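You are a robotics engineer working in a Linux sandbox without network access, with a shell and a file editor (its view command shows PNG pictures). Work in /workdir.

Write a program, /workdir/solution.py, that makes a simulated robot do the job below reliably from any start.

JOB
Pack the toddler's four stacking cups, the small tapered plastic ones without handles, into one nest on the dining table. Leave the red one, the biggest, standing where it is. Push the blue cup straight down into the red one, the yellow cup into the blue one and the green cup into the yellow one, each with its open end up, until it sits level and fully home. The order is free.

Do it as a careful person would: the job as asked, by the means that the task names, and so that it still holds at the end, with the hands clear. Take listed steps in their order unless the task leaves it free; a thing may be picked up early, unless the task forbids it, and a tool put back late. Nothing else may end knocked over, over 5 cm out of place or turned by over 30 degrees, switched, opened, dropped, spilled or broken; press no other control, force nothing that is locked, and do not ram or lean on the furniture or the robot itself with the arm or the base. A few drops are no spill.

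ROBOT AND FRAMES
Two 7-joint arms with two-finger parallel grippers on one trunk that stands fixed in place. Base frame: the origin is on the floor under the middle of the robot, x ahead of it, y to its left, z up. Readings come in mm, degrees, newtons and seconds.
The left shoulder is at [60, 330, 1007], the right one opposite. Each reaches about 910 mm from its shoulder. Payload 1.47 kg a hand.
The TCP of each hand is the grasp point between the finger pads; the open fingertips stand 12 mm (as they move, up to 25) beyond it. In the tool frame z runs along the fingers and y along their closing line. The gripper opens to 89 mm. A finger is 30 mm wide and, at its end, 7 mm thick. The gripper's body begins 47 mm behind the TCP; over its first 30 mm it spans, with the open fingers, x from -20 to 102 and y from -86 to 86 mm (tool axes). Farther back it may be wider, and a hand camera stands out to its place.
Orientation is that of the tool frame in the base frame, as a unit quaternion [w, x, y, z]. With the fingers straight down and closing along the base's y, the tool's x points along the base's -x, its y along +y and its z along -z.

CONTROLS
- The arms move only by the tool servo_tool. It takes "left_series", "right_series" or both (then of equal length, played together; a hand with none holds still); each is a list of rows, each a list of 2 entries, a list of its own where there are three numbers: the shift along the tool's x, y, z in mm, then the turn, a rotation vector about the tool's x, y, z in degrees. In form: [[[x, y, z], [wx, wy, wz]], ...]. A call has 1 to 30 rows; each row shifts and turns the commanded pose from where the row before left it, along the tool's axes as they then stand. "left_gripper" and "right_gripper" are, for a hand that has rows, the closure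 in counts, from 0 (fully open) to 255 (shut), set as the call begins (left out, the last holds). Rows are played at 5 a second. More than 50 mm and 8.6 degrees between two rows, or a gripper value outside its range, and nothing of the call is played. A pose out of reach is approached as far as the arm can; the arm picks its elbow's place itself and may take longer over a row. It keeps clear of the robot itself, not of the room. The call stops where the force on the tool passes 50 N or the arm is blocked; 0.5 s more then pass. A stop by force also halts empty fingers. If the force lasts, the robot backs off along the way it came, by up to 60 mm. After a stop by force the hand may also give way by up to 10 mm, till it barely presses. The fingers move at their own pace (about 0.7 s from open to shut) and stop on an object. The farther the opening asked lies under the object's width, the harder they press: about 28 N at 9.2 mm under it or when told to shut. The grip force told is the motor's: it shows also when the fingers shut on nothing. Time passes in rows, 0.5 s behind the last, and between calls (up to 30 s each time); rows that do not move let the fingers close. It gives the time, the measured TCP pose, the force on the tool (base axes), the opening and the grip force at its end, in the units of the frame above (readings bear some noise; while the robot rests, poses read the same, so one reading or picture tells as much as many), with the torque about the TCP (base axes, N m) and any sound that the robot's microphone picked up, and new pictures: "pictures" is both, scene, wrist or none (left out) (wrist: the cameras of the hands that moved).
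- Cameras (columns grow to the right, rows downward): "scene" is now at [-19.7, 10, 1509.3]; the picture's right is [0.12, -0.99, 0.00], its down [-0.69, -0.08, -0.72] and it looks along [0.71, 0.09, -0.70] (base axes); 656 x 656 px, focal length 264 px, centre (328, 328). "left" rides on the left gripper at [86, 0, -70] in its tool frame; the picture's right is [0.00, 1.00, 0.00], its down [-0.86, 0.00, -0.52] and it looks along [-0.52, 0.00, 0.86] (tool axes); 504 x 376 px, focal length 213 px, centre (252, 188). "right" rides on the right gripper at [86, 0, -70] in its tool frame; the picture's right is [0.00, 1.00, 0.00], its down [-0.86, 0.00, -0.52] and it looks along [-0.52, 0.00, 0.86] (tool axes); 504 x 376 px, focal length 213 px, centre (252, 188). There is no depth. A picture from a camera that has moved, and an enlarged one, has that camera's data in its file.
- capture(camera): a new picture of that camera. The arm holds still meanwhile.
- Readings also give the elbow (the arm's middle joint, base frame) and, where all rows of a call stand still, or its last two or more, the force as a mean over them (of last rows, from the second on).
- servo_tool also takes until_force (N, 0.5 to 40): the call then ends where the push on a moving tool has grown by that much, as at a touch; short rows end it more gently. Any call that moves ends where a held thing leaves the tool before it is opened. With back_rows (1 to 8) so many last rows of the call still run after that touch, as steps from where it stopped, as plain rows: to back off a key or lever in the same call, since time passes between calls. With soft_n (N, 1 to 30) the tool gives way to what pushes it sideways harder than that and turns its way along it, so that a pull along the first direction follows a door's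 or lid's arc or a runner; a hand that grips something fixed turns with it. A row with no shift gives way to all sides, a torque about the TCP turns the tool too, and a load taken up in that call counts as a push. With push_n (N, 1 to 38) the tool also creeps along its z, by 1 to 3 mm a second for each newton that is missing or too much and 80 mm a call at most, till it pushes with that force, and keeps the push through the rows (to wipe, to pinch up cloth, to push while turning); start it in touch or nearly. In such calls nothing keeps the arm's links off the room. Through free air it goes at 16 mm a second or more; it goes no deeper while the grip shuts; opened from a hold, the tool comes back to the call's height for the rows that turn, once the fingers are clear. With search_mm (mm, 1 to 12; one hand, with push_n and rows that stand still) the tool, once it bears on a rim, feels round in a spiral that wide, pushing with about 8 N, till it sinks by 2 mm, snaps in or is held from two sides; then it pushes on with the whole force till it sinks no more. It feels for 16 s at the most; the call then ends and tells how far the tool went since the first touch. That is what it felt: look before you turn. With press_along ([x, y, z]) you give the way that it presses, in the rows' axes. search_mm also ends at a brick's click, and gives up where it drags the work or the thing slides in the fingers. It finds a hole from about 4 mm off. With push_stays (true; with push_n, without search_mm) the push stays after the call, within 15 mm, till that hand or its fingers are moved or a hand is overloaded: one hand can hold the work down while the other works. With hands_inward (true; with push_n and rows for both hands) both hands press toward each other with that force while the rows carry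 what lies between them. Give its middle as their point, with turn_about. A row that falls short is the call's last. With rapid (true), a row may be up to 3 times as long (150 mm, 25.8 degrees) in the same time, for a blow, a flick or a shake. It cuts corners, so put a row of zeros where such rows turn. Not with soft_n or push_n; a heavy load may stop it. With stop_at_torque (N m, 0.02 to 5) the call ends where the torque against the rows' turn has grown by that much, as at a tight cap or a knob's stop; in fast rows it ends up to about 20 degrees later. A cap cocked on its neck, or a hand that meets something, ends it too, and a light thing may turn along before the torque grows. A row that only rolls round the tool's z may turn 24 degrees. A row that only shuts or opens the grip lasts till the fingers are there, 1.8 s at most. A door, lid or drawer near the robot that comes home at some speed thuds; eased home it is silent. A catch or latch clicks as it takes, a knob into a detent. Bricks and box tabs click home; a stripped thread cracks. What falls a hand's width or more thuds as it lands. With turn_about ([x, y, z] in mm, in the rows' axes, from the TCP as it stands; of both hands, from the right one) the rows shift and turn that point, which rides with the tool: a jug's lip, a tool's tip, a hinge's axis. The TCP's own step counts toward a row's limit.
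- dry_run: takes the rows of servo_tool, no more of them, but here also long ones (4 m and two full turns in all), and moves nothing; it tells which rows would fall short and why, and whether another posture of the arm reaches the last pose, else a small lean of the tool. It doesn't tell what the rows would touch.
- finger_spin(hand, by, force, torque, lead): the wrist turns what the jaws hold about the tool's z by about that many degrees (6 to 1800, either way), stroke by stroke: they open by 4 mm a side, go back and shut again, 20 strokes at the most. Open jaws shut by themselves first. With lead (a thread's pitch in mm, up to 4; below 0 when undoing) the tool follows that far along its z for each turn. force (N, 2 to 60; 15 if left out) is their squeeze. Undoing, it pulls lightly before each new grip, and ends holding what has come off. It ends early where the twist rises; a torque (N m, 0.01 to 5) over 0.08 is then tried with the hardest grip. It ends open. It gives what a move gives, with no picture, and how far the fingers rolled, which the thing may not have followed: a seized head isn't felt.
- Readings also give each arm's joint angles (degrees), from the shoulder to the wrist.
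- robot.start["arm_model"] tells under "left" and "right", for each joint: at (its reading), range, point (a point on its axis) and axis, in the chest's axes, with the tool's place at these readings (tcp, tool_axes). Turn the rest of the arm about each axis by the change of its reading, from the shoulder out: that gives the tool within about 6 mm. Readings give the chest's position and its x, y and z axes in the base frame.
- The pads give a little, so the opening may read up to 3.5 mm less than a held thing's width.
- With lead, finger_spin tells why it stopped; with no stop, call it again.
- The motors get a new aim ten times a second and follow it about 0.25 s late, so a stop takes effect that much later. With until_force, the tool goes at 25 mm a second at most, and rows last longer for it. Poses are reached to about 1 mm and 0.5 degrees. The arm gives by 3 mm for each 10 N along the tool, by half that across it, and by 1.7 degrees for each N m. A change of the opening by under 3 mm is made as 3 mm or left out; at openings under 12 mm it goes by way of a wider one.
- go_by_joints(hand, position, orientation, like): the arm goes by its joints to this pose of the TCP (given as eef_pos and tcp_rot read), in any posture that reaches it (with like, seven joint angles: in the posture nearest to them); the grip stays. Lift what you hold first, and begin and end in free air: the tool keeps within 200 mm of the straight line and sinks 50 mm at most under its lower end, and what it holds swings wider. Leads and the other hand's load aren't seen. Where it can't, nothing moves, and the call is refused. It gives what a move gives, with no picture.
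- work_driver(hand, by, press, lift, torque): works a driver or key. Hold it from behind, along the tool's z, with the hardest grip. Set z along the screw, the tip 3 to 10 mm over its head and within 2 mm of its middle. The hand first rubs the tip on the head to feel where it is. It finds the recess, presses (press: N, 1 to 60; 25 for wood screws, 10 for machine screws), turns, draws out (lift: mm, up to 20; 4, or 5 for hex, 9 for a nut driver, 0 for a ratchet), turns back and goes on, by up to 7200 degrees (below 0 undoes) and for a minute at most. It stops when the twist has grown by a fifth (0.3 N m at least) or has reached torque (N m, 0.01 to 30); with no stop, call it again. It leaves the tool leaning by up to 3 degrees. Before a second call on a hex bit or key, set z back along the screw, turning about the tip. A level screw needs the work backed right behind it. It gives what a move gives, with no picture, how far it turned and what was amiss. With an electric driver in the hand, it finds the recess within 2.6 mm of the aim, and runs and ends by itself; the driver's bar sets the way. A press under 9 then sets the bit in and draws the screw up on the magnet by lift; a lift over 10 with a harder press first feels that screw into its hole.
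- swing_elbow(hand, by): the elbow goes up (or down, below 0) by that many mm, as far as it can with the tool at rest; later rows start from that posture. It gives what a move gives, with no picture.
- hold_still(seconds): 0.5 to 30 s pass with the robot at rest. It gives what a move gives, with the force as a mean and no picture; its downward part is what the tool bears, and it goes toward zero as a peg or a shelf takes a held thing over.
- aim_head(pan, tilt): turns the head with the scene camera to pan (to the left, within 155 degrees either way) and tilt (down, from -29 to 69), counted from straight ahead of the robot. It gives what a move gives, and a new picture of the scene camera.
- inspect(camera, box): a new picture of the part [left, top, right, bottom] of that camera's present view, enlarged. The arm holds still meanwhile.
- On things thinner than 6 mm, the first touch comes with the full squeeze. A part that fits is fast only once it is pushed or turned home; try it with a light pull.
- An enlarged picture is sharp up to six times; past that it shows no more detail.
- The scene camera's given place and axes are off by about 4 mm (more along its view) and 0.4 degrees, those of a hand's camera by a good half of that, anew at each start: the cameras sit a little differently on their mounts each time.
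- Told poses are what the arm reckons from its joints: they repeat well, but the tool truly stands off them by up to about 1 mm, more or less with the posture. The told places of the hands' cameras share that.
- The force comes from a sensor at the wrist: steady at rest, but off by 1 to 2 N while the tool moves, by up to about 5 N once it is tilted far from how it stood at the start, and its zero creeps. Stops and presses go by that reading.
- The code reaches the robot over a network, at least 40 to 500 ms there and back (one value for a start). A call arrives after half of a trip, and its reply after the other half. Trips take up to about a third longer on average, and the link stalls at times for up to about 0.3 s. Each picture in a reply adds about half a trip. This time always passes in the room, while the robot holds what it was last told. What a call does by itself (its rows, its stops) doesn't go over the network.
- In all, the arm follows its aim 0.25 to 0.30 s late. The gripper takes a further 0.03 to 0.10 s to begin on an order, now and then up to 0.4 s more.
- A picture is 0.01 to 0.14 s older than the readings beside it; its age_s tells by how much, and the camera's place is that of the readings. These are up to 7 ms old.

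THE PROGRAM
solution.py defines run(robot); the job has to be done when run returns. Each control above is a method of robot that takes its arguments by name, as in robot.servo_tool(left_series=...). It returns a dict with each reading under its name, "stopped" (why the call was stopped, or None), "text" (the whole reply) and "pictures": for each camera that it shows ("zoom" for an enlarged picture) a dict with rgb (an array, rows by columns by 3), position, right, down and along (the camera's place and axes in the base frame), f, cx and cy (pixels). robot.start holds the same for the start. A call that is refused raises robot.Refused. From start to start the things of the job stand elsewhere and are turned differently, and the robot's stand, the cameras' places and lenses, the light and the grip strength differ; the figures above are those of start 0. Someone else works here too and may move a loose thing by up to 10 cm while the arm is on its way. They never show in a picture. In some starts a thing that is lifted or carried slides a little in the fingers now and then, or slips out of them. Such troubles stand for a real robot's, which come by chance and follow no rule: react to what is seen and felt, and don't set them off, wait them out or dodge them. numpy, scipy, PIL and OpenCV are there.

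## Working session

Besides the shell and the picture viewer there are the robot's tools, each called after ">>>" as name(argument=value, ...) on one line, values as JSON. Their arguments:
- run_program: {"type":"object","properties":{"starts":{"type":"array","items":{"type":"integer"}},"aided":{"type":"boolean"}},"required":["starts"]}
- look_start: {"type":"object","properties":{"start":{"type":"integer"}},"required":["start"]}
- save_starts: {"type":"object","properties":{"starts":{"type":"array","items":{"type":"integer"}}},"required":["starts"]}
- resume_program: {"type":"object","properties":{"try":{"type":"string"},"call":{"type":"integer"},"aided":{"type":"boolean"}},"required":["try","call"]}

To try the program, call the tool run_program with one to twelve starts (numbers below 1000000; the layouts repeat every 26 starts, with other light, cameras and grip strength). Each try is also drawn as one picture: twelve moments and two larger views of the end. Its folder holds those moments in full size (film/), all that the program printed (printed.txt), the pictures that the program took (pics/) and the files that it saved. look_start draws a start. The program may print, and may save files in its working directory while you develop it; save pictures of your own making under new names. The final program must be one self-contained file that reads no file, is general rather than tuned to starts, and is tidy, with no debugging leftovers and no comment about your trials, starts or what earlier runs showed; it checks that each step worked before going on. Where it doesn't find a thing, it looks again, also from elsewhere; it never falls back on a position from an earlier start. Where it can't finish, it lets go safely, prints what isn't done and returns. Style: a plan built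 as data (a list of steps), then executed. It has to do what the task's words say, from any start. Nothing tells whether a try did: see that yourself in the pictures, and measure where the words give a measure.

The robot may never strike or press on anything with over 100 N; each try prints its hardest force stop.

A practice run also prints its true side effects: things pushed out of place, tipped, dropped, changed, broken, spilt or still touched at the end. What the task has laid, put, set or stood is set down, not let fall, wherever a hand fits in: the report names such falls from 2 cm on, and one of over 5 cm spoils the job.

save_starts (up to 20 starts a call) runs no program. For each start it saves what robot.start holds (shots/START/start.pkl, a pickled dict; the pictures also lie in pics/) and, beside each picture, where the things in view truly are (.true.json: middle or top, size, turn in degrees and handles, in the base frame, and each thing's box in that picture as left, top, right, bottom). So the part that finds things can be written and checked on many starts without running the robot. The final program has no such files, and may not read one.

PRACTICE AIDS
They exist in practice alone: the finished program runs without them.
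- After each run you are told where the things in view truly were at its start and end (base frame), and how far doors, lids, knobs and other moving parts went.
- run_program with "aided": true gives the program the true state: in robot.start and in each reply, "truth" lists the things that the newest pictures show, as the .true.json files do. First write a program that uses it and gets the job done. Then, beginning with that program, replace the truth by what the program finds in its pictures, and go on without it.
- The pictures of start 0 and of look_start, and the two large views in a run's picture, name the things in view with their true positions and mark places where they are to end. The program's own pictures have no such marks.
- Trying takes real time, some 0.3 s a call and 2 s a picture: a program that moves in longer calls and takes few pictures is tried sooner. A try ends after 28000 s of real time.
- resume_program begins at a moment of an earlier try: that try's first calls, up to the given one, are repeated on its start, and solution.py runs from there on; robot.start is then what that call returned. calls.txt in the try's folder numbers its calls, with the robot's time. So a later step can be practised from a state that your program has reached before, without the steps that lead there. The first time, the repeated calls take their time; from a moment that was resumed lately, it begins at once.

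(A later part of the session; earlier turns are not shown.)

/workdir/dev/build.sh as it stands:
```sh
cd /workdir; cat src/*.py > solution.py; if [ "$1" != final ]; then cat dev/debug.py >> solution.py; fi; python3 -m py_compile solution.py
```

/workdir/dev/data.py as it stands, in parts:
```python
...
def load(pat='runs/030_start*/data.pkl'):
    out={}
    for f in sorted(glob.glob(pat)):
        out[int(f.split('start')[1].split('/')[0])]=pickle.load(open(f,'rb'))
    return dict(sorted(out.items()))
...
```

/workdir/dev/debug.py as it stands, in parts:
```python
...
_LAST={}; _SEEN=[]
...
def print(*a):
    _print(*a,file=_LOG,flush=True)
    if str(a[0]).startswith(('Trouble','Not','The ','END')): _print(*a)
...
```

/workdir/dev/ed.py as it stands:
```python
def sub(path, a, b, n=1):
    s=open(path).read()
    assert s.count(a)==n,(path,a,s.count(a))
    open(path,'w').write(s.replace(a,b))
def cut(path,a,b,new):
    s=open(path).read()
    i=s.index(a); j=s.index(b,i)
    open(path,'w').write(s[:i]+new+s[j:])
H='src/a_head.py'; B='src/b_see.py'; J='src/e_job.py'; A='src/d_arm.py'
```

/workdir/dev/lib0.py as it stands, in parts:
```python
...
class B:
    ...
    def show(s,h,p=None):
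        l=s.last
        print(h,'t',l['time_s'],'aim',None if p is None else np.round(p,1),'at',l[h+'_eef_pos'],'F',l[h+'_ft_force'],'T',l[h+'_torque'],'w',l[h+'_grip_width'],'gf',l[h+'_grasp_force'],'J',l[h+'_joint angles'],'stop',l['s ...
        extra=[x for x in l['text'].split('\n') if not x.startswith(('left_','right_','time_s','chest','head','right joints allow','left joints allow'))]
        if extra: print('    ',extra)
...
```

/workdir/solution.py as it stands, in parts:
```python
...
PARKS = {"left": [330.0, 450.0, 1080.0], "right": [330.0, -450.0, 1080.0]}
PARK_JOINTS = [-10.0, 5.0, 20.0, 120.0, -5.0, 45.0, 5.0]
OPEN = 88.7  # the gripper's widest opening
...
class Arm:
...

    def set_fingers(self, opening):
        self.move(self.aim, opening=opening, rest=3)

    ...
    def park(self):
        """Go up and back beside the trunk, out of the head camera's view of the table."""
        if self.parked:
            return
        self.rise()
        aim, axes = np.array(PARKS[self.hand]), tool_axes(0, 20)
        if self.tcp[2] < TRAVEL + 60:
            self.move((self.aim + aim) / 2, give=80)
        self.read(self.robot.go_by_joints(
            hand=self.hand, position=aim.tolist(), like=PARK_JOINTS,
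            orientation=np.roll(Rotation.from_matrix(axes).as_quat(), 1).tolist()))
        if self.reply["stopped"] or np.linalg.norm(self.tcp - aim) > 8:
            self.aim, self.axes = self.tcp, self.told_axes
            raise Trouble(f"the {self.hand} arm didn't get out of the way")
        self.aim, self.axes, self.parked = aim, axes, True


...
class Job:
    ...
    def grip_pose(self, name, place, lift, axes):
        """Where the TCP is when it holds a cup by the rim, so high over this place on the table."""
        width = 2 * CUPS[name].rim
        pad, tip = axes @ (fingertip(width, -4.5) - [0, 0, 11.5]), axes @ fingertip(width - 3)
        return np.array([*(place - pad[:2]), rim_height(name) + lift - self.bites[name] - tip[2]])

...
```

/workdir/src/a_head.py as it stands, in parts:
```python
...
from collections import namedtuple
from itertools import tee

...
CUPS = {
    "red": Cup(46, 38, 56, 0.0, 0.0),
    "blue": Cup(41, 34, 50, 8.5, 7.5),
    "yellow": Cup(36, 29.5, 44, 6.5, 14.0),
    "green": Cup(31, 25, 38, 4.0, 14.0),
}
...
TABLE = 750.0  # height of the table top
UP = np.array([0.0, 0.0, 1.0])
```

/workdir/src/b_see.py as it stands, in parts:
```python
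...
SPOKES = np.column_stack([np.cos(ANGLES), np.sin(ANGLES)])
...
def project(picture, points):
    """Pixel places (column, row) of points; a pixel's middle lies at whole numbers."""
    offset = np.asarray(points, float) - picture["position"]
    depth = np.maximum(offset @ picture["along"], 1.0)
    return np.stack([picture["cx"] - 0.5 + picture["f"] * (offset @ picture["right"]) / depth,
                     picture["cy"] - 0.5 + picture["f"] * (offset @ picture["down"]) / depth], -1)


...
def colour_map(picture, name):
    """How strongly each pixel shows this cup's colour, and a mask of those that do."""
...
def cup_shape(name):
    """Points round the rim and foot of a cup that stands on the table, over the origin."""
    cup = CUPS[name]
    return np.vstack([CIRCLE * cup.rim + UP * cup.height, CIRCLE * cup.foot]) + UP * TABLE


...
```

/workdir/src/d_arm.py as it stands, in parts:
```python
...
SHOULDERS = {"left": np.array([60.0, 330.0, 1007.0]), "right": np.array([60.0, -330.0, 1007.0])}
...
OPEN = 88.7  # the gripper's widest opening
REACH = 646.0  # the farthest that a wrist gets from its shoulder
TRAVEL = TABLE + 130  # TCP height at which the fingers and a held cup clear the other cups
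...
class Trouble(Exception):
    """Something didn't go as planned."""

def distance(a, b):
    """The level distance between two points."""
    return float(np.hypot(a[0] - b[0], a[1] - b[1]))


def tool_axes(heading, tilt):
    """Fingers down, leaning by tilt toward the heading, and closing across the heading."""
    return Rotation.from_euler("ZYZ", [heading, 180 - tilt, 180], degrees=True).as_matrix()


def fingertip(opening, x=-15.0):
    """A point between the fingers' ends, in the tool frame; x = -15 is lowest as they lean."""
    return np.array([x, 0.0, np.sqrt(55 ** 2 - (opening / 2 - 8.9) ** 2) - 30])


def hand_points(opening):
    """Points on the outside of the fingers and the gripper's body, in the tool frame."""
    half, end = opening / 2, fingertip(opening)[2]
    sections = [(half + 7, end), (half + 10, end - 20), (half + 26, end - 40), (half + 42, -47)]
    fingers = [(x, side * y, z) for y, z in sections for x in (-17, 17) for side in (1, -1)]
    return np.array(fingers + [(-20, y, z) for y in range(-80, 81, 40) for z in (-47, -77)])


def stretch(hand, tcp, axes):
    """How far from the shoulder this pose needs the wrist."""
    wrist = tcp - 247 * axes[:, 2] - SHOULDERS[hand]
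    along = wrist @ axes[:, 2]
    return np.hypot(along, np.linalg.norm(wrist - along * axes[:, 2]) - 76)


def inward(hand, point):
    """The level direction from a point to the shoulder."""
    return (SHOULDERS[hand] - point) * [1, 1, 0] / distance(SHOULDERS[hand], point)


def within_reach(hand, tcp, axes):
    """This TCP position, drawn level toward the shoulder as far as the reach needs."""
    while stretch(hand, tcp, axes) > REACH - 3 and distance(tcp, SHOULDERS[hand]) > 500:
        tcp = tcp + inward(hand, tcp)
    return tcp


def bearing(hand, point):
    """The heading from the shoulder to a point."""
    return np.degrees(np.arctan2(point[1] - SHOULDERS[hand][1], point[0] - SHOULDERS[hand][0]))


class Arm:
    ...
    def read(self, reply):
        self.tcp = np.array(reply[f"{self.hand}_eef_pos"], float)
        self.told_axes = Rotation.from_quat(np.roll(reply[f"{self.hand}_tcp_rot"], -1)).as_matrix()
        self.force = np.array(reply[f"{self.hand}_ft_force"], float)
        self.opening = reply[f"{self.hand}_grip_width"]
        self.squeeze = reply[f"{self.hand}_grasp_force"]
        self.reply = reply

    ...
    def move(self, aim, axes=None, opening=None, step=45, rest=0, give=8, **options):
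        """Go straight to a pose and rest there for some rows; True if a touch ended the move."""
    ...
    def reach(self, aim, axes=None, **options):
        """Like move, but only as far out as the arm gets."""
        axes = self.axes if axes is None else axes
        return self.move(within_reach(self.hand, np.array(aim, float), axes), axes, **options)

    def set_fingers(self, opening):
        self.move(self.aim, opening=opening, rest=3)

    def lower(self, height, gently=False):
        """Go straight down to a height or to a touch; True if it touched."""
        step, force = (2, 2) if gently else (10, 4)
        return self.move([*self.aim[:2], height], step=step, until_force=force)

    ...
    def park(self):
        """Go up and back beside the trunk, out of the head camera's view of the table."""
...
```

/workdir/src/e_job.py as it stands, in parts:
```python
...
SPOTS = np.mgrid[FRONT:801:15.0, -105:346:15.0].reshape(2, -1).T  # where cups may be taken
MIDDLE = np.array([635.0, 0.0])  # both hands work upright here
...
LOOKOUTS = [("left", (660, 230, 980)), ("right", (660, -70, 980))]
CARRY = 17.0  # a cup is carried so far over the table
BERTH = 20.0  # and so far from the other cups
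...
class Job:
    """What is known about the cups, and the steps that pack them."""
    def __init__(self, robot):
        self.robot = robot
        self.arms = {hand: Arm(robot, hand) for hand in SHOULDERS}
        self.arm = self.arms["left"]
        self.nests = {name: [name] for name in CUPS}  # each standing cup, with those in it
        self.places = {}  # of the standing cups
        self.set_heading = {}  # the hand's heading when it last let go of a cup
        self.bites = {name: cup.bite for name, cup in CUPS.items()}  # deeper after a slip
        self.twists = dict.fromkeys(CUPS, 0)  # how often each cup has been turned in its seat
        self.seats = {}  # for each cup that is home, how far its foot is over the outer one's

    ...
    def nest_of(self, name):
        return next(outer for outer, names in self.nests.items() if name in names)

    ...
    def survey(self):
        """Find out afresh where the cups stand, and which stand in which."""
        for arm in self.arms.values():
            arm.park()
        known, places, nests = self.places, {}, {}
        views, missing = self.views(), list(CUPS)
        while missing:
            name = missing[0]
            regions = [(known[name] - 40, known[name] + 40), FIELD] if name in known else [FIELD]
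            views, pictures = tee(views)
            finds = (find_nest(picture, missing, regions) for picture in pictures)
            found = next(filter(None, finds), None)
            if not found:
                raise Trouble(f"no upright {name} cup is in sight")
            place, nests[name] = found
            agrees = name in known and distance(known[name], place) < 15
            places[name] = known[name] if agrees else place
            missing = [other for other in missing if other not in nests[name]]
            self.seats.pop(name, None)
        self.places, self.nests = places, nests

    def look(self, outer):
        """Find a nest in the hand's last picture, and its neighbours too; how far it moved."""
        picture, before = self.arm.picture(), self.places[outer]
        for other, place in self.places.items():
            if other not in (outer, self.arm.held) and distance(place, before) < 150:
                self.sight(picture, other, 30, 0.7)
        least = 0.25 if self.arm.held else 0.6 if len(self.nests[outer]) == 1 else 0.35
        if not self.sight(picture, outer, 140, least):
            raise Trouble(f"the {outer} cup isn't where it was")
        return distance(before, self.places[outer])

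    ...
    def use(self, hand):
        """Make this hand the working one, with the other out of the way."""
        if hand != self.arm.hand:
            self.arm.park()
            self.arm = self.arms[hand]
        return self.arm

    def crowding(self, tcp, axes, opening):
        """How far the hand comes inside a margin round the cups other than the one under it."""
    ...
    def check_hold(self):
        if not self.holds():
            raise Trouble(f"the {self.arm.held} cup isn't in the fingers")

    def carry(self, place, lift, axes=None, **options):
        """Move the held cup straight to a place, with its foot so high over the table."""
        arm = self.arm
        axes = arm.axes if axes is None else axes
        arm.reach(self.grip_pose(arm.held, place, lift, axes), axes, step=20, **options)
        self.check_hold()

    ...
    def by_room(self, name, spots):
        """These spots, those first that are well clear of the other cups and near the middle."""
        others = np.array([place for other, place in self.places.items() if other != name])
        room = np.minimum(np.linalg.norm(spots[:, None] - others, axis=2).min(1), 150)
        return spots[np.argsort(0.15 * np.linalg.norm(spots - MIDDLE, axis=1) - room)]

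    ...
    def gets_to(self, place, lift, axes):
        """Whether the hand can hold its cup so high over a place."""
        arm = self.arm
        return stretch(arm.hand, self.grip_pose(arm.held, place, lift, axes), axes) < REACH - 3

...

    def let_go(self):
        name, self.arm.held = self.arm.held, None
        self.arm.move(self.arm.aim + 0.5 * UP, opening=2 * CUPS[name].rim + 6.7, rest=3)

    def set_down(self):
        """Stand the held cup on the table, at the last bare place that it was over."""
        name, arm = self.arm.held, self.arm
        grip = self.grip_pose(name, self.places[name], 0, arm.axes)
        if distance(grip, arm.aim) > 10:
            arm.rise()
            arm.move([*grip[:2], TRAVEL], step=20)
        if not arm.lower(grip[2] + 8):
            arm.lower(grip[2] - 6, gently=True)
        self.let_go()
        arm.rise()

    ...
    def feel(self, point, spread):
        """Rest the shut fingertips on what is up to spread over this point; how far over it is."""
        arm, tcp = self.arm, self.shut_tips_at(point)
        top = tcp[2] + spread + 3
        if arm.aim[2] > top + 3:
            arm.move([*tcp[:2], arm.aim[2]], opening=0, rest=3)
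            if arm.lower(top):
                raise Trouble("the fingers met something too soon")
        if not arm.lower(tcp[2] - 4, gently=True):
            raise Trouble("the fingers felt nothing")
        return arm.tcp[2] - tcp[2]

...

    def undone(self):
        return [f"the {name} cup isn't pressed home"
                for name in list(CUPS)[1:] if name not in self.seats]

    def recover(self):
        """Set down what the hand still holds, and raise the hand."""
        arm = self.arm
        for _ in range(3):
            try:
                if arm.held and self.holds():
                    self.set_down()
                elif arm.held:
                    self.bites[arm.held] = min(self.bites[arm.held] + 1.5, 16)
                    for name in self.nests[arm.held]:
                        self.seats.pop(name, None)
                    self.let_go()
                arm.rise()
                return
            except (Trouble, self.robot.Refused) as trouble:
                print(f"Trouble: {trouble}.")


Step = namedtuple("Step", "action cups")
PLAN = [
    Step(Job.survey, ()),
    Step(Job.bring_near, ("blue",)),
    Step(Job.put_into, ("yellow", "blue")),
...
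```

View /tmp/f.png

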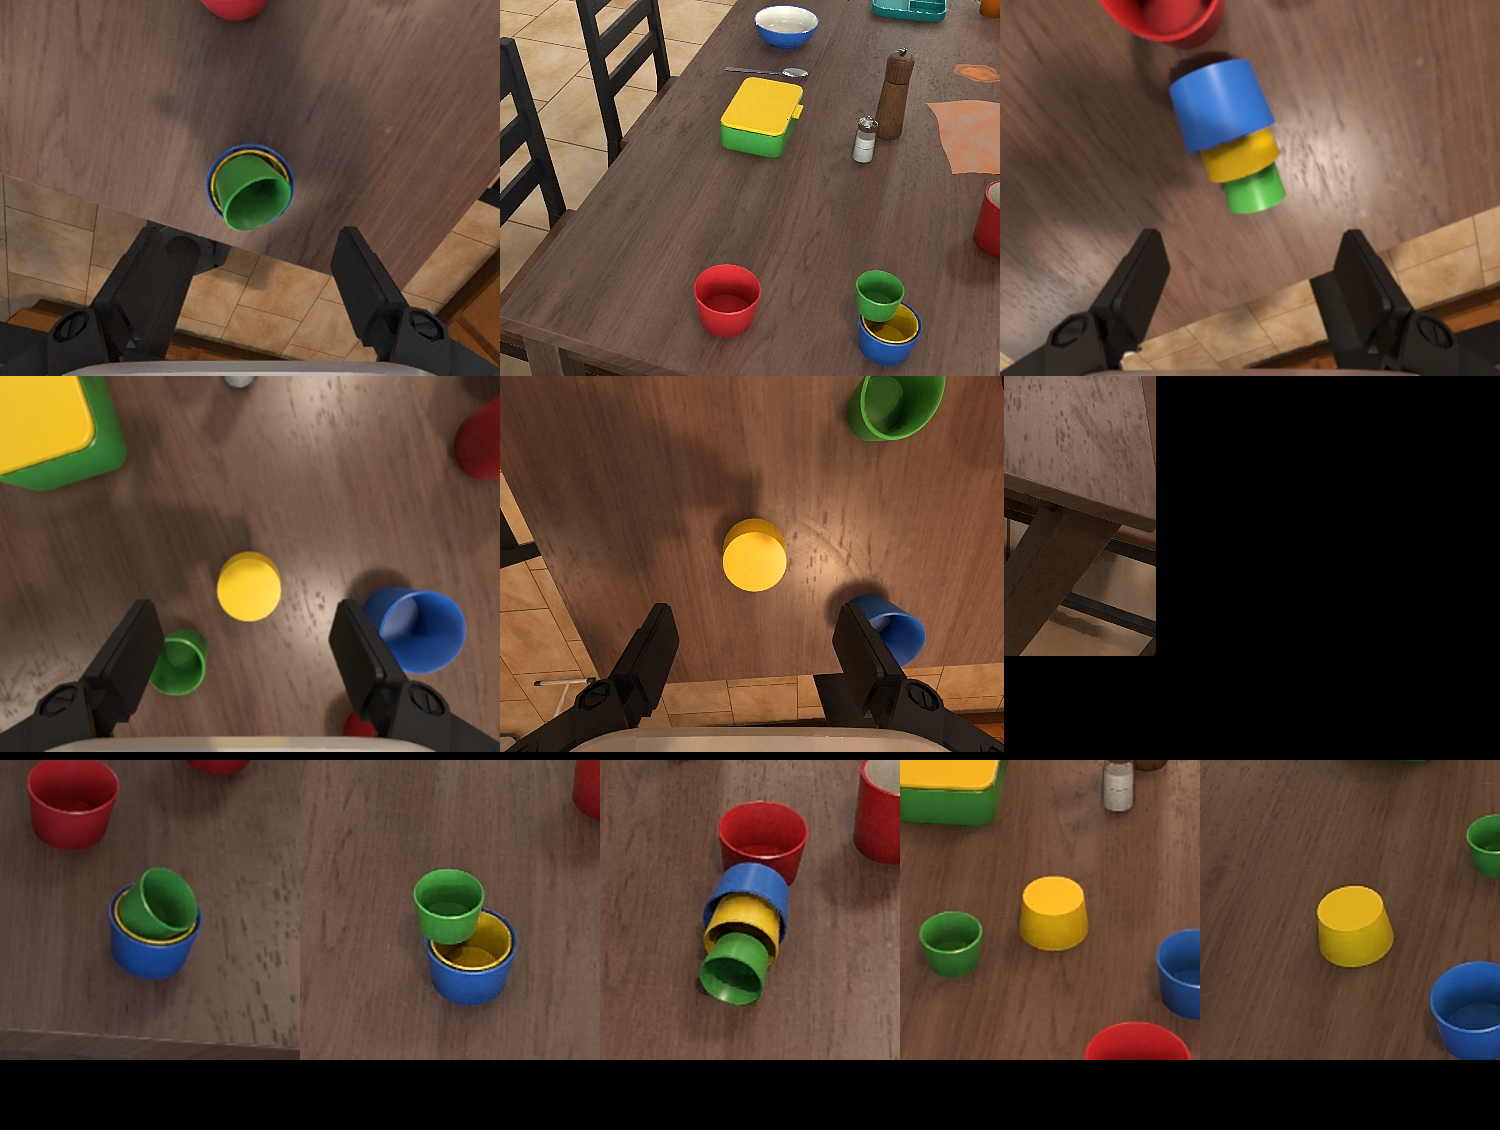

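```bash
cd /workdir && grep -h "^Trouble" runs/0{49,5[0-9],6[0-5]}_*/log.txt runs/064_*/printed.txt 2>/dev/null | sed 's/row [0-9]*/row N/; s/\(red\|blue\|yellow\|green\)/X/g; s/\(left\|right\) \(arm\|hand\)/H/g' | cut -c1-90 | sort | uniq -c | sort -rn
python3 - <<'EOF'
import sys; sys.path.insert(0,'dev')
from ed import *
sub(H,'from itertools import tee','from itertools import product, tee')
open(B,'a').write('''

Pose = namedtuple("Pose", "middle frame")  # of a cup, whose mouth faces along the frame's z


def colour_patches(picture, name):
    """The edge pixels of each patch of this cup's colour."""
    mask = cv2.morphologyEx(colour_map(picture, name)[1], cv2.MORPH_OPEN, np.ones((2, 2)))
    edges = cv2.findContours(mask.astype(np.uint8), cv2.RETR_EXTERNAL, cv2.CHAIN_APPROX_NONE)[0]
    return [edge[:, 0] - 0.5 for edge in edges if len(edge) > 30]


def on_level(picture, pixels, height):
    """The points at this height that these pixels show."""
    u, v = ((pixels + 0.5 - [picture["cx"], picture["cy"]]) / picture["f"]).T
    rays = np.outer(u, picture["right"]) + np.outer(v, picture["down"]) + picture["along"]
    return picture["position"] + rays * (height - picture["position"][2]) / rays[:, 2:]


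def spot_colour(picture, name, place):
    """Roughly where the cup-sized patch of this colour is that lies nearest to a place."""
    patches = [on_level(picture, patch, TABLE + 40) for patch in colour_patches(picture, name)]
    points = [patch.mean(0) for patch in patches if np.ptp(patch[:, 1]) < 3 * CUPS[name].rim]
    return min(points, key=lambda point: np.linalg.norm(point[:2] - place), default=None)


def fit_pose(pictures, name, point):
    """How a cup lies, whichever way, near this point; None if the pictures don't show it.

    Its outline has to take in all of its colour, and may reach farther where it is hidden.
    """
    views = []
    for picture in pictures:
        patches = [patch for patch in colour_patches(picture, name)
                   if np.linalg.norm(on_level(picture, patch, point[2]).mean(0) - point) < 80]
        if patches:
            views.append((picture, (np.vstack(patches) @ SPOKES.T).max(0)))
    if len(views) < 2:
        return None
    shape = cup_shape(name) - UP * (TABLE + CUPS[name].height / 2)

    def misfit(guess, leeway):
        points = guess[:3] + Rotation.from_rotvec([*guess[3:], 0]).apply(shape)
        gaps = np.concatenate([(project(picture, points) @ SPOKES.T).max(0) - seen
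                               for picture, seen in views])
        sunk = max(TABLE - points[:, 2].min(), 0)
        return np.append(np.maximum(-gaps, leeway * np.arctan(gaps / leeway)), 3 * sunk)

    def refine(guess):
        for leeway in (10, 2):
            fit = least_squares(misfit, guess, args=(leeway,), loss="soft_l1", max_nfev=30,
                                x_scale=[30, 30, 30, 1, 1])
            guess = fit.x
        return fit

    fit = min((refine([*point, *tilt * way]) for tilt in (0.5, 1.6, 2.7) for way in SPOKES[::8]),
              key=lambda fit: fit.cost)
    print("pose", name, fit.x[:3].round(), np.degrees(np.hypot(*fit.x[3:])).round(), round(np.mean(fit.fun < 1.2), 2), round(fit.cost))
    if np.mean(fit.fun < 1.2) < 0.4:
        return None
    return Pose(fit.x[:3], Rotation.from_rotvec([*fit.x[3:], 0]).as_matrix())
''')
sub(A,'''def distance(a, b):''','''class Astray(Trouble):
    """A cup isn't seen or felt to stand as it should."""


def distance(a, b):''')
sub(J,'raise Trouble(f"no upright','raise Astray(f"no upright')
sub(J,'''raise Trouble(f"the {outer} cup isn't where''','''raise Astray(f"the {outer} cup isn't where''')
sub(J,'raise Trouble("the fingers met something too soon")','raise Astray("the fingers met something too soon")')
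sub(J,'''        self.seats = {}  # for''','''        self.in_doubt = False  # whether a cup may have fallen over
        self.seats = {}  # for''')
sub(J,'''    def let_go(self):
        name, self.arm.held = self.arm.held, None
        self.arm.move(self.arm.aim + 0.5 * UP, opening=2 * CUPS[name].rim + 6.7, rest=3)

    def set_down(self):''','''    def let_go(self, opening=None):
        name, self.arm.held = self.arm.held, None
        self.arm.move(self.arm.aim + 0.5 * UP, opening=opening or 2 * CUPS[name].rim + 6.7, rest=3)

    def set_down(self, opening=None):''')
sub(J,'''            arm.lower(grip[2] - 6, gently=True)
        self.let_go()
''','''            arm.lower(grip[2] - 6, gently=True)
        self.let_go(opening)
''')
sub(J,'''    def undone(self):''','''    # ---- mending

    def close_views(self, point):
        """Pictures of a point from three sides."""
        arm = self.use(min(SHOULDERS, key=lambda hand: distance(SHOULDERS[hand], point)))
        pictures = []
        for aside, tilt in ((35, 52), (0, 20), (-35, 52)):
            axes = tool_axes(bearing(arm.hand, point) + aside, tilt)
            arm.reach(point - axes @ IN_VIEW, axes, opening=OPEN, rest=2, pictures="wrist")
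            pictures.append(arm.picture())
        return pictures

    def examine(self):
        """The poses of the cups that aren't in another one, biggest first."""
        for arm in self.arms.values():
            arm.park()
        overview = next(self.views())
        poses = {"red": Pose(np.array([*self.places["red"], TABLE + CUPS["red"].height / 2]), np.eye(3))}
        middles, aimed_at, pictures = [poses["red"].middle], None, []
        for name in list(CUPS)[1:]:
            point = spot_colour(overview, name, self.places[self.nest_of(name)])
            if point is None or distance(point, MIDDLE) > 500:
                continue
            if aimed_at is None or distance(aimed_at, point) > 60:
                aimed_at, pictures = point, self.close_views(point)
            pose = fit_pose(pictures, name, point)
            if pose:
                if np.linalg.norm(middles - pose.middle, axis=1).min() > 18:
                    poses[name] = pose
                middles.append(pose.middle)
        return poses

    def best_grasp(self, name, pose):
        """How to take a cup in any pose: hand, TCP, axes, and the tilt that turns it most upright."""
        cup, choices = CUPS[name], []
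        pad = fingertip(2 * cup.rim, 0) - [0, 0, 11.5]
        for side, tilt in product(range(0, 360, 15), range(-180, 180, 10)):
            axes = pose.frame @ tool_axes(side, tilt)
            if axes[2, 2] > -0.45 or abs(axes[2, 1]) > 0.6 or axes[2, 0] < -0.3:
                continue
            righted = np.clip(tilt, -10, 60)
            for hand, depth in product(SHOULDERS, (5, 15, 25)):
                tcp = pose.middle + (cup.height / 2 - depth) * pose.frame[:, 2] - axes @ pad
                lowest = tcp[2] + (hand_points(2 * cup.foot) @ axes[2]).min()
                backward = tool_heading(axes) @ inward(hand, tcp)
                if stretch(hand, tcp, axes) < REACH - 12 and lowest > TABLE + 6 and backward < 0.4:
                    cost = (abs(tilt - righted) + 2 * self.crowding(tcp, axes, OPEN) + depth
                            + 30 * abs(axes[2, 1]) + 15 * backward + 20 * axes[2, 2])
                    choices.append((cost, (hand, tcp, axes, righted)))
        if not choices:
            raise Trouble(f"the fallen {name} cup is out of reach")
        print("grasp", name, *[np.round(v, 2).tolist() for v in min(choices, key=lambda choice: choice[0])[1][1:]])
        return min(choices, key=lambda choice: choice[0])[1]

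    def stand_up(self, name, pose):
        """Take a fallen cup, turn its mouth up as far as the wrist goes, and set it down clear."""
        hand, tcp, axes, tilt = self.best_grasp(name, pose)
        arm, mouth, across = self.use(hand), pose.frame[:, 2], axes[:, 1]
        above = (UP - across[2] * across) * max(TRAVEL + 20 - tcp[2], 80)
        arm.reach(tcp + above, axes, opening=OPEN, rest=1)
        if arm.move(tcp, step=10, until_force=3):
            arm.reach(tcp + above)
            raise Trouble(f"the fingers can't get at the fallen {name} cup")
        arm.held = name
        arm.set_fingers(2 * CUPS[name].foot - 12)
        self.check_hold()
        arm.reach(tcp + np.maximum(25 * mouth, [-25, -25, 4]), step=10)
        arm.reach([*arm.aim[:2], tcp[2] + above[2]], step=20)
        for spot in self.by_room(name, SPOTS):
            axes = tool_axes(bearing(hand, spot), tilt)
            if self.gets_to(spot, 0, axes) and self.gets_to(spot, 80, axes):
                self.places[name] = spot
                self.carry(spot, 80, axes)
                break
        self.set_down(OPEN)

    def right_cups(self):
        """If in doubt, look closely at the cups, and stand up any that don't stand on the table."""
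        if not (self.in_doubt and self.places):
            return
        for _ in range(8):
            poses = self.examine()
            fallen = [name for name, pose in poses.items() if pose.frame[2, 2] < 0.9
                      or pose.middle[2] > TABLE + CUPS[name].height / 2 + 15]
            if not fallen:
                self.in_doubt = False
                return
            self.places = {name: self.places[self.nest_of(name)] for name in CUPS}
            self.places.update({name: pose.middle[:2] for name, pose in poses.items()})
            self.nests, self.seats = {name: [name] for name in CUPS}, {}
            self.stand_up(fallen[-1], poses[fallen[-1]])
        raise Trouble("a fallen cup won't stand up")

    def undone(self):''')
sub(J,'''PLAN = [
    Step(Job.survey, ()),''','''PLAN = [
    Step(Job.right_cups, ()),
    Step(Job.survey, ()),''')
sub(J,'''            print(f"Trouble: {trouble}.")
            job.recover()''','''            print(f"Trouble: {trouble}.")
            job.in_doubt |= isinstance(trouble, Astray)
            job.recover()''')
sub(J,'''CARRY = 17.0''','''IN_VIEW = np.array([-44.0, 0.0, 145.0])  # a point in the middle of a hand's picture, in tool axes
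CARRY = 17.0''')
sub(A,'''def fingertip(''','''def tool_heading(axes):
    """The level direction that the tool's x would have with the fingers straight down."""
    return np.cross(UP, -axes[:, 1]) / np.hypot(*axes[:2, 1])


def fingertip(''')
EOF
python3 - <<'EOF'
src=''.join(open(f'/workdir/src/{f}.py').read() for f in('a_head','b_see','c_cal','d_arm','e_job'))
S={}; exec(src,S); globals().update(S)
print(tool_axes(30,40).round(2), tool_heading(tool_axes(30,40)))
EOF
for n in 132 133 134 140 141; do grep -n "recover" runs/067_start$n/log.txt | tail -3 | cut -c1-90; echo; done
```

```text
     21 Trouble: the H didn't arrive: it fell short.
     20 Trouble: the H didn't arrive: stopped in row N (H): the held thing left the tool; the comm
      8 Trouble: no upright X cup is in sight.
      7 Trouble: the X cup has shifted.
      4 Trouble: the X cup isn't in the fingers.
      3 Trouble: the push didn't reach its force.
      2 Trouble: the X cup didn't go into the X one.
      1 Trouble: the X cup won't go home.
      1 Trouble: the X cup isn't where it was.
      1 Trouble: the X cup is out of reach.
      1 Trouble: the X cup is moving.
      1 Trouble: the X cup has shifted in the fingers.
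[[ 0.66  0.5   0.56]
 [ 0.38 -0.87  0.32]
 [ 0.64  0.   -0.77]] [-0.8660254 -0.5        0.       ]
107:47 servo _collect.recover.let_go r t92.5 [654.2, -99.8, 867.6] F[-0.2, 0.2, 0.0] w68.9
109:48 servo _collect.recover.rise.reach r t93.5 [653.5, -100.2, 879.9] F[-0.1, -0.2, 0.1]

131:57 servo _collect.recover.let_go l t111.6 [651.1, 13.0, 867.4] F[0.3, 0.1, -0.2] w69.5
133:58 servo _collect.recover.rise.reach l t112.5 [651.3, 13.2, 880.0] F[0.4, 0.0, 0.1] w6

287:131 servo _collect.recover.let_go l t304.4 [785.0, 12.5, 890.6] F[-0.3, 0.2, -0.2] w88

73:30 servo _collect.recover.let_go l t63.9 [767.9, 4.4, 874.1] F[-0.7, 0.8, -0.1] w78.7 g
75:31 servo _collect.recover.rise.reach l t64.9 [767.9, 4.7, 879.1] F[-0.6, 0.7, 0.1] w78.

46:17 servo _collect.recover.let_go l t35.3 [626.1, 177.6, 871.6] F[0.3, 0.2, -0.1] w78.4 
48:18 servo _collect.recover.rise.reach l t36.4 [626.0, 178.1, 880.1] F[0.4, 0.3, 0.3] w78
```

```bash
cd /workdir && python3 - <<'EOF'
import sys; sys.path.insert(0,'dev')
from ed import *
sub(A,'np.cross(UP, -axes[:, 1])','np.cross(UP, axes[:, 1])')
sub(J,'''        pad = fingertip(2 * cup.rim, 0) - [0, 0, 11.5]
''','''        pad = fingertip(2 * cup.rim, 0) - [0, 0, 11.5]
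        outside = np.vstack([hand_points(OPEN), hand_points(2 * cup.foot)])
''')
sub(J,'(hand_points(2 * cup.foot) @ axes[2]).min()','(outside @ axes[2]).min()')
EOF
cat > dev/seed.py <<'EOF'

# ======== SEED (resume)
_init=Job.__init__
def _seed(self,robot):
    _init(self,robot)
    r=robot.aim_head(pan=5,tilt=45)
    T={{92:'red',82:'blue',72:'yellow',62:'green'}.get(int(round(max(t['size'])))):t for t in r['truth'] if t['name']=='stacking cup'}
    self.places={n:np.array(T[n]['centre'][:2] if n in T else (700.,0.))+(0 if n=='red' else 20) for n in CUPS}
    self.in_doubt=True
Job.__init__=_seed
PLAN=PLAN[:2]
ROUNDS=3
Job.undone=lambda s:[]
EOF
cat >> dev/debug.py <<'EOF'
_POSES=[]
_fp=fit_pose
def fit_pose(pictures,name,point):
    p=_fp(pictures,name,point); _POSES.append((pictures,name,point,_LAST.get('truth'))); _pk.dump(_POSES,open('poses.pkl','wb')); return p
EOF
sh dev/build.sh; cat dev/seed.py >> solution.py; python3 -m py_compile solution.py && echo ok
```

```text
ok
```

>>> resume_program(try="067_start141", call=18, aided=true)

```text
start 141: the program ran to its end; ended at 136 s after 38 calls; force stops 0; side effects: toycup tipped; toycup was not pressed home; picture: runs/068_start141/film.png
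truly, at the start (base frame, mm): stacking cup middle [598.0, 137.0, 775.0], turned 10.0 degrees; stacking cup middle [855.0, 6.0, 778.0], turned 135.0 degrees; stacking cup middle [725.0, 132.0, 772.0], turned -49.0 degrees; stacking cup middle [829.0, 150.0, 769.0], turned 72.0 degrees
truly, at the end (base frame, mm): stacking cup middle [598.0, 137.0, 775.0], turned 10.0 degrees; stacking cup middle [855.0, 6.0, 778.0], turned 135.0 degrees; stacking cup middle [703.0, 273.0, 772.0], turned -40.0 degrees; stacking cup middle [829.0, 150.0, 769.0], turned 72.0 degrees; mug middle [912.0, -154.0, 798.0], turned -50.0 degrees; salt shaker middle [1050.0, 100.0, 794.0], turned -90.0 degrees; lunch box lid middle [1080.0, 298.0, 804.0], turned to -0.0 degrees (shut 0.0, open 130.0); lunch box middle [1080.0, 300.0, 775.0], turned 0.0 degrees; pepper mill middle [1150.0, 70.0, 840.0], turned -90.0 degrees
truly, parts that move: lunch box lid turns from 0 (shut) to 130 (open) degrees: -0 at the start, -0 to -0 on the way, -0 at the end
Trouble: the left arm didn't arrive: it fell short.
Trouble: the left arm didn't arrive: it fell short.
Trouble: the left arm didn't arrive: it fell short.
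Not done: the finished nest could not be checked.
END
```

```bash
cd /workdir && cut -c1-520 runs/068_start141/log.txt | head -40
```

```text
1 aim_h _seed
     TRUE b[598, 137, 775]y10 r[855, 6, 778]y135 y[703, 273, 772]y-40T180 g[829, 150, 769]y72
2 servo right_cups.examine.park l t39.8 [478.1, 313.4, 980.1] F[0.2, -0.3, 0.3] w78.4 g0.0
     TRUE b[598, 137, 775]y10 r[855, 6, 778]y135 y[703, 273, 772]y-40T180 g[829, 150, 769]y72
3 go_by right_cups.examine.park l t41.5 [330.2, 450.1, 1079.6] F[0.4, 0.1, 0.9] w78.4 g0.0 J[-29.9, -51.9, -1.2, 144.8, 10.0, 69.9, -32.9]
     TRUE b[598, 137, 775]y10 r[855, 6, 778]y135 y[703, 273, 772]y-40T180 g[829, 150, 769]y72
4 go_by right_cups.examine.park r t42.6 [329.8, -449.7, 1080.0] F[0.2, 0.4, -0.2] w88.8 g0.0 J[-29.2, -51.9, -1.6, 144.7, 9.4, 70.0, -32.5]
     TRUE b[598, 137, 775]y10 r[855, 6, 778]y135 y[703, 273, 772]y-40T180 g[829, 150, 769]y72
5 aim_h right_cups.examine.views
     TRUE b[598, 137, 775]y10 r[855, 6, 778]y135 y[703, 273, 772]y-40T180 g[829, 150, 769]y72
6 inspe right_cups.examine.views
     TRUE b[598, 137, 775]y10 r[855, 6, 778]y135 y[703, 273, 772]y-40T180 g[829, 150, 769]y72
7 servo right_cups.examine.close_views.reach l t47.8 [491.5, 108.5, 913.9] F[0.4, 0.6, 0.7] w88.4 g0.1
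     TRUE b[598, 137, 775]y10 r[855, 6, 778]y135 y[703, 273, 772]y-40T180 g[829, 150, 769]y72
8 servo right_cups.examine.close_views.reach l t50.5 [568.2, 132.6, 941.1] F[0.0, 0.2, 0.6] w88.4 g0.1
     TRUE b[598, 137, 775]y10 r[855, 6, 778]y135 y[703, 273, 772]y-40T180 g[829, 150, 769]y72
9 servo right_cups.examine.close_views.reach l t53.2 [527.7, 201.4, 913.8] F[0.3, -0.2, 0.4] w88.4 g0.0
     TRUE b[598, 137, 775]y10 r[855, 6, 778]y135 y[703, 273, 772]y-40T180 g[829, 150, 769]y72
pose blue [598. 137. 774.] 0.0 0.94 25
10 servo right_cups.examine.close_views.reach l t57.5 [588.0, 216.8, 913.9] F[0.2, 0.2, 0.6] w88.4 g0.1
     TRUE b[598, 137, 775]y10 r[855, 6, 778]y135 y[703, 273, 772]y-40T180 g[829, 150, 769]y72
11 servo right_cups.examine.close_views.reach l t60.1 [656.9, 258.9, 941.1] F[0.1, -0.3, 0.5] w88.4 g0.1
     TRUE b[598, 137, 775]y10 r[855, 6, 778]y135 y[703, 273, 772]y-40T180 g[829, 150, 769]y72
12 servo right_cups.examine.close_views.reach l t62.9 [599.4, 316.5, 913.6] F[0.6, 0.4, 0.8] w88.4 g0.1
     TRUE b[598, 137, 775]y10 r[855, 6, 778]y135 y[703, 273, 772]y-40T180 g[829, 150, 769]y72
pose yellow [703. 274. 773.] 181.0 0.9 34
13 servo right_cups.examine.close_views.reach l t66.5 [708.8, 109.8, 913.5] F[0.2, 0.0, 1.2] w88.4 g0.2
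     TRUE b[598, 137, 775]y10 r[855, 6, 778]y135 y[703, 273, 772]y-40T180 g[829, 150, 769]y72
14 servo right_cups.examine.close_views.reach l t68.5 [736.3, 122.4, 924.6] F[0.6, 0.4, 0.8] w88.4 g0.0 ['left hand out of reach, approached as far as the arm can: row 3 (row 3: the arm is stretched; short by 10.0 mm and 5.0 degrees)']
     TRUE b[598, 137, 775]y10 r[855, 6, 778]y135 y[703, 273, 772]y-40T180 g[829, 150, 769]y72
Trouble: the left arm didn't arrive: it fell short.
15 servo right_cups.examine.park l t72.0 [534.3, 286.8, 1002.7] F[0.6, -0.2, 0.7] w88.4 g0.1
     TRUE b[598, 137, 775]y10 r[855, 6, 778]y135 y[703, 273, 772]y-40T180 g[829, 150, 769]y72
16 go_by right_cups.examine.park l t75.9 [330.4, 449.9, 1080.3] F[0.2, -0.1, 0.3] w88.4 g0.1 J[-29.9, -51.6, -1.1, 144.4, 9.9, 70.2, -32.9]
     TRUE b[598, 137, 775]y10 r[855, 6, 778]y135 y[703, 273, 772]y-40T180 g[829, 150, 769]y72
17 aim_h right_cups.examine.views
     TRUE b[598, 137, 775]y10 r[855, 6, 778]y135 y[703, 273, 772]y-40T180 g[829, 150, 769]y72
18 inspe right_cups.examine.views
     TRUE b[598, 137, 775]y10 r[855, 6, 778]y135 y[703, 273, 772]y-40T180 g[829, 150, 769]y72
19 servo right_cups.examine.close_views.reach l t81.9 [491.7, 109.1, 914.0] F[0.8, 0.0, 0.8] w88.4 g0.2
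```

```bash
cd /workdir && cat > dev/load.py <<'EOF'
src=''.join(open(f'/workdir/src/{f}.py').read() for f in('a_head','b_see','c_cal','d_arm','e_job'))
exec(src)
EOF
python3 - <<'EOF'
exec(open('/workdir/dev/load.py').read())
from scipy.spatial.transform import Slerp
p=np.array([810,144,790.]);h='left'
P=[]
for aside,tilt in ((35,52),(0,20)):
    ax=tool_axes(bearing(h,p)+aside,tilt); P.append((within_reach(h,p-ax@IN_VIEW,ax),ax)); print(P[-1][0])
s=Slerp([0,1],Rotation.from_matrix([P[0][1],P[1][1]]))
for t in np.linspace(0,1,8):
    tcp=P[0][0]*(1-t)+P[1][0]*t; print(tcp.round(),round(stretch(h,tcp,s(t).as_matrix())))
EOF
sed -n 40,80p runs/068_start141/log.txt | grep -v TRUE | cut -c1-330; grep -n -A3 "^13 " runs/068_start141/log.txt | cut -c1-200
```

```text
[728.65663719 112.65842816 913.94338708]
[801.99602038 145.98498694 941.30431632]
[729. 113. 914.] 501
[739. 117. 918.] 509
[750. 122. 922.] 520
[760. 127. 926.] 535
[771. 132. 930.] 553
[781. 136. 933.] 574
[792. 141. 937.] 598
[802. 146. 941.] 625
19 servo right_cups.examine.close_views.reach l t81.9 [491.7, 109.1, 914.0] F[0.8, 0.0, 0.8] w88.4 g0.2
20 servo right_cups.examine.close_views.reach l t84.5 [568.2, 132.5, 941.7] F[0.3, 0.2, 0.4] w88.4 g0.2
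21 servo right_cups.examine.close_views.reach l t87.1 [527.6, 201.7, 913.7] F[0.3, 0.2, 0.5] w88.4 g0.0
pose blue [598. 137. 775.] 0.0 0.95 27
22 servo right_cups.examine.close_views.reach l t91.1 [587.8, 216.8, 914.2] F[-0.3, 0.3, 0.7] w88.4 g0.2
23 servo right_cups.examine.close_views.reach l t93.8 [656.4, 259.3, 941.1] F[0.1, -0.2, 0.8] w88.4 g0.0
24 servo right_cups.examine.close_views.reach l t96.5 [599.6, 316.1, 914.0] F[0.6, 0.0, 0.3] w88.4 g0.1
pose yellow [702. 274. 774.] 181.0 0.85 46
25 servo right_cups.examine.close_views.reach l t100.0 [709.4, 110.2, 914.4] F[0.6, 0.2, 0.6] w88.4 g0.0
26 servo right_cups.examine.close_views.reach l t101.6 [736.1, 122.4, 924.2] F[0.5, 0.2, 0.8] w88.4 g0.1 ['left hand out of reach, approached as far as the arm can: row 3 (row 3: the arm is stretched; short by 11.0 mm and 6.0 degrees)']
Trouble: the left arm didn't arrive: it fell short.
27 servo right_cups.examine.park l t105.2 [534.1, 285.6, 1001.9] F[0.5, 0.3, 0.8] w88.4 g0.1
28 go_by right_cups.examine.park l t109.9 [330.1, 449.9, 1079.6] F[0.5, -0.5, 0.4] w88.4 g0.1 J[-30.0, -51.8, -1.2, 144.7, 10.1, 70.0, -33.1]
29 aim_h right_cups.examine.views
30 inspe right_cups.examine.views
31 servo right_cups.examine.close_views.reach l t115.1 [491.5, 108.8, 913.8] F[0.3, 0.2, 0.7] w88.4 g0.0
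32 servo right_cups.examine.close_views.reach l t117.7 [568.9, 132.1, 941.1] F[0.2, 0.1, 0.4] w88.4 g0.1
33 servo right_cups.examine.close_views.reach l t120.3 [527.3, 201.4, 913.5] F[0.7, 0.5, 0.4] w88.4 g0.0
pose blue [598. 137. 774.] 0.0 0.97 22
34 servo right_cups.examine.close_views.reach l t124.6 [588.7, 216.8, 913.9] F[0.4, 0.0, 0.6] w88.4 g0.0
35 servo right_cups.examine.close_views.reach l t127.3 [657.0, 259.1, 941.0] F[0.7, 0.0, 0.2] w88.4 g0.2
36 servo right_cups.examine.close_views.reach l t129.9 [600.0, 316.6, 914.0] F[0.5, 0.2, 0.7] w88.4 g0.1
pose yellow [702. 274. 773.] 178.0 0.81 42
27:13 servo right_cups.examine.close_views.reach l t66.5 [708.8, 109.8, 913.5] F[0.2, 0.0, 1.2] w88.4 g0.2
28-     TRUE b[598, 137, 775]y10 r[855, 6, 778]y135 y[703, 273, 772]y-40T180 g[829, 150, 769]y72
29-14 servo right_cups.examine.close_views.reach l t68.5 [736.3, 122.4, 924.6] F[0.6, 0.4, 0.8] w88.4 g0.0 ['left hand out of reach, approached as far as the arm can: row 3 (row 3: the arm is stretche
30-     TRUE b[598, 137, 775]y10 r[855, 6, 778]y135 y[703, 273, 772]y-40T180 g[829, 150, 769]y72
```

```bash
cd /workdir && python3 - <<'EOF'
import sys; sys.path.insert(0,'dev')
from ed import *
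s=open(A).read()
i=s.index('        self.read(self.robot.go_by_joints(')
s=s[:i]+'''        self.swing(aim, axes)
        self.parked = True
'''
s=s.replace('''    def set_fingers(self, opening):''','''    def swing(self, aim, axes):
        """Go through free air to a pose, by the joints and into the arm's usual posture."""
        self.parked = False
        self.read(self.robot.go_by_joints(
            hand=self.hand, position=aim.tolist(), like=USUAL_JOINTS,
            orientation=np.roll(Rotation.from_matrix(axes).as_quat(), 1).tolist()))
        if self.reply["stopped"] or np.linalg.norm(self.tcp - aim) > 8:
            self.aim, self.axes = self.tcp, self.told_axes
            raise Trouble(f"the {self.hand} arm didn't arrive: {self.reply['stopped'] or 'it fell short'}")
        self.aim, self.axes = aim, axes

    def set_fingers(self, opening):''').replace('PARK_JOINTS','USUAL_JOINTS')
open(A,'w').write(s)
cut(J,'        pictures = []\n        for aside, tilt','    def examine','''        axes, pictures = tool_axes(bearing(arm.hand, point), 30), []
        for offset in VIEW_OFFSETS:
            arm.reach(point + axes @ offset, axes, opening=OPEN, rest=2, pictures="wrist")
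            pictures.append(arm.picture())
        return pictures

''')
cut(J,'IN_VIEW = ','CARRY = ','''VIEW_OFFSETS = [(-50, 0, -190), (25, 80, -155), (25, -80, -155)]  # from a fallen cup, in tool axes
''')
sub(J,'''        arm.reach(tcp + above, axes, opening=OPEN, rest=1)
        if arm.move(tcp, step=10, until_force=3):''','''        arm.swing(within_reach(hand, tcp + above, axes), axes)
        arm.set_fingers(OPEN)
        if arm.move(tcp, step=10, until_force=3):''')
sub(J,'''                self.places[name] = spot
                self.carry(spot, 80, axes)
                break
''','''                arm.swing(self.grip_pose(name, spot, 80, axes), axes)
                self.places[name] = spot
                break
        self.check_hold()
''')
EOF
sh dev/build.sh; cat dev/seed.py >> solution.py; python3 -m py_compile solution.py && echo ok
```

```text
ok
```

>>> resume_program(try="067_start141", call=18, aided=true)

```text
start 141: the program ran to its end; ended at 214 s after 77 calls; force stops 0; side effects: none; picture: runs/069_start141/film.png
truly, at the start (base frame, mm): stacking cup middle [598.0, 137.0, 775.0], turned 10.0 degrees; stacking cup middle [855.0, 6.0, 778.0], turned 135.0 degrees; stacking cup middle [725.0, 132.0, 772.0], turned -49.0 degrees; stacking cup middle [829.0, 150.0, 769.0], turned 72.0 degrees
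truly, at the end (base frame, mm): stacking cup middle [598.0, 137.0, 775.0], turned 10.0 degrees; stacking cup middle [855.0, 6.0, 778.0], turned 135.0 degrees; stacking cup middle [633.0, -14.0, 772.0], turned -155.0 degrees; stacking cup middle [829.0, 150.0, 769.0], turned 72.0 degrees
truly, parts that move: lunch box lid turns from 0 (shut) to 130 (open) degrees: -0 at the start, -0 to -0 on the way, -0 at the end
The four cups are nested and pressed home.
END
```

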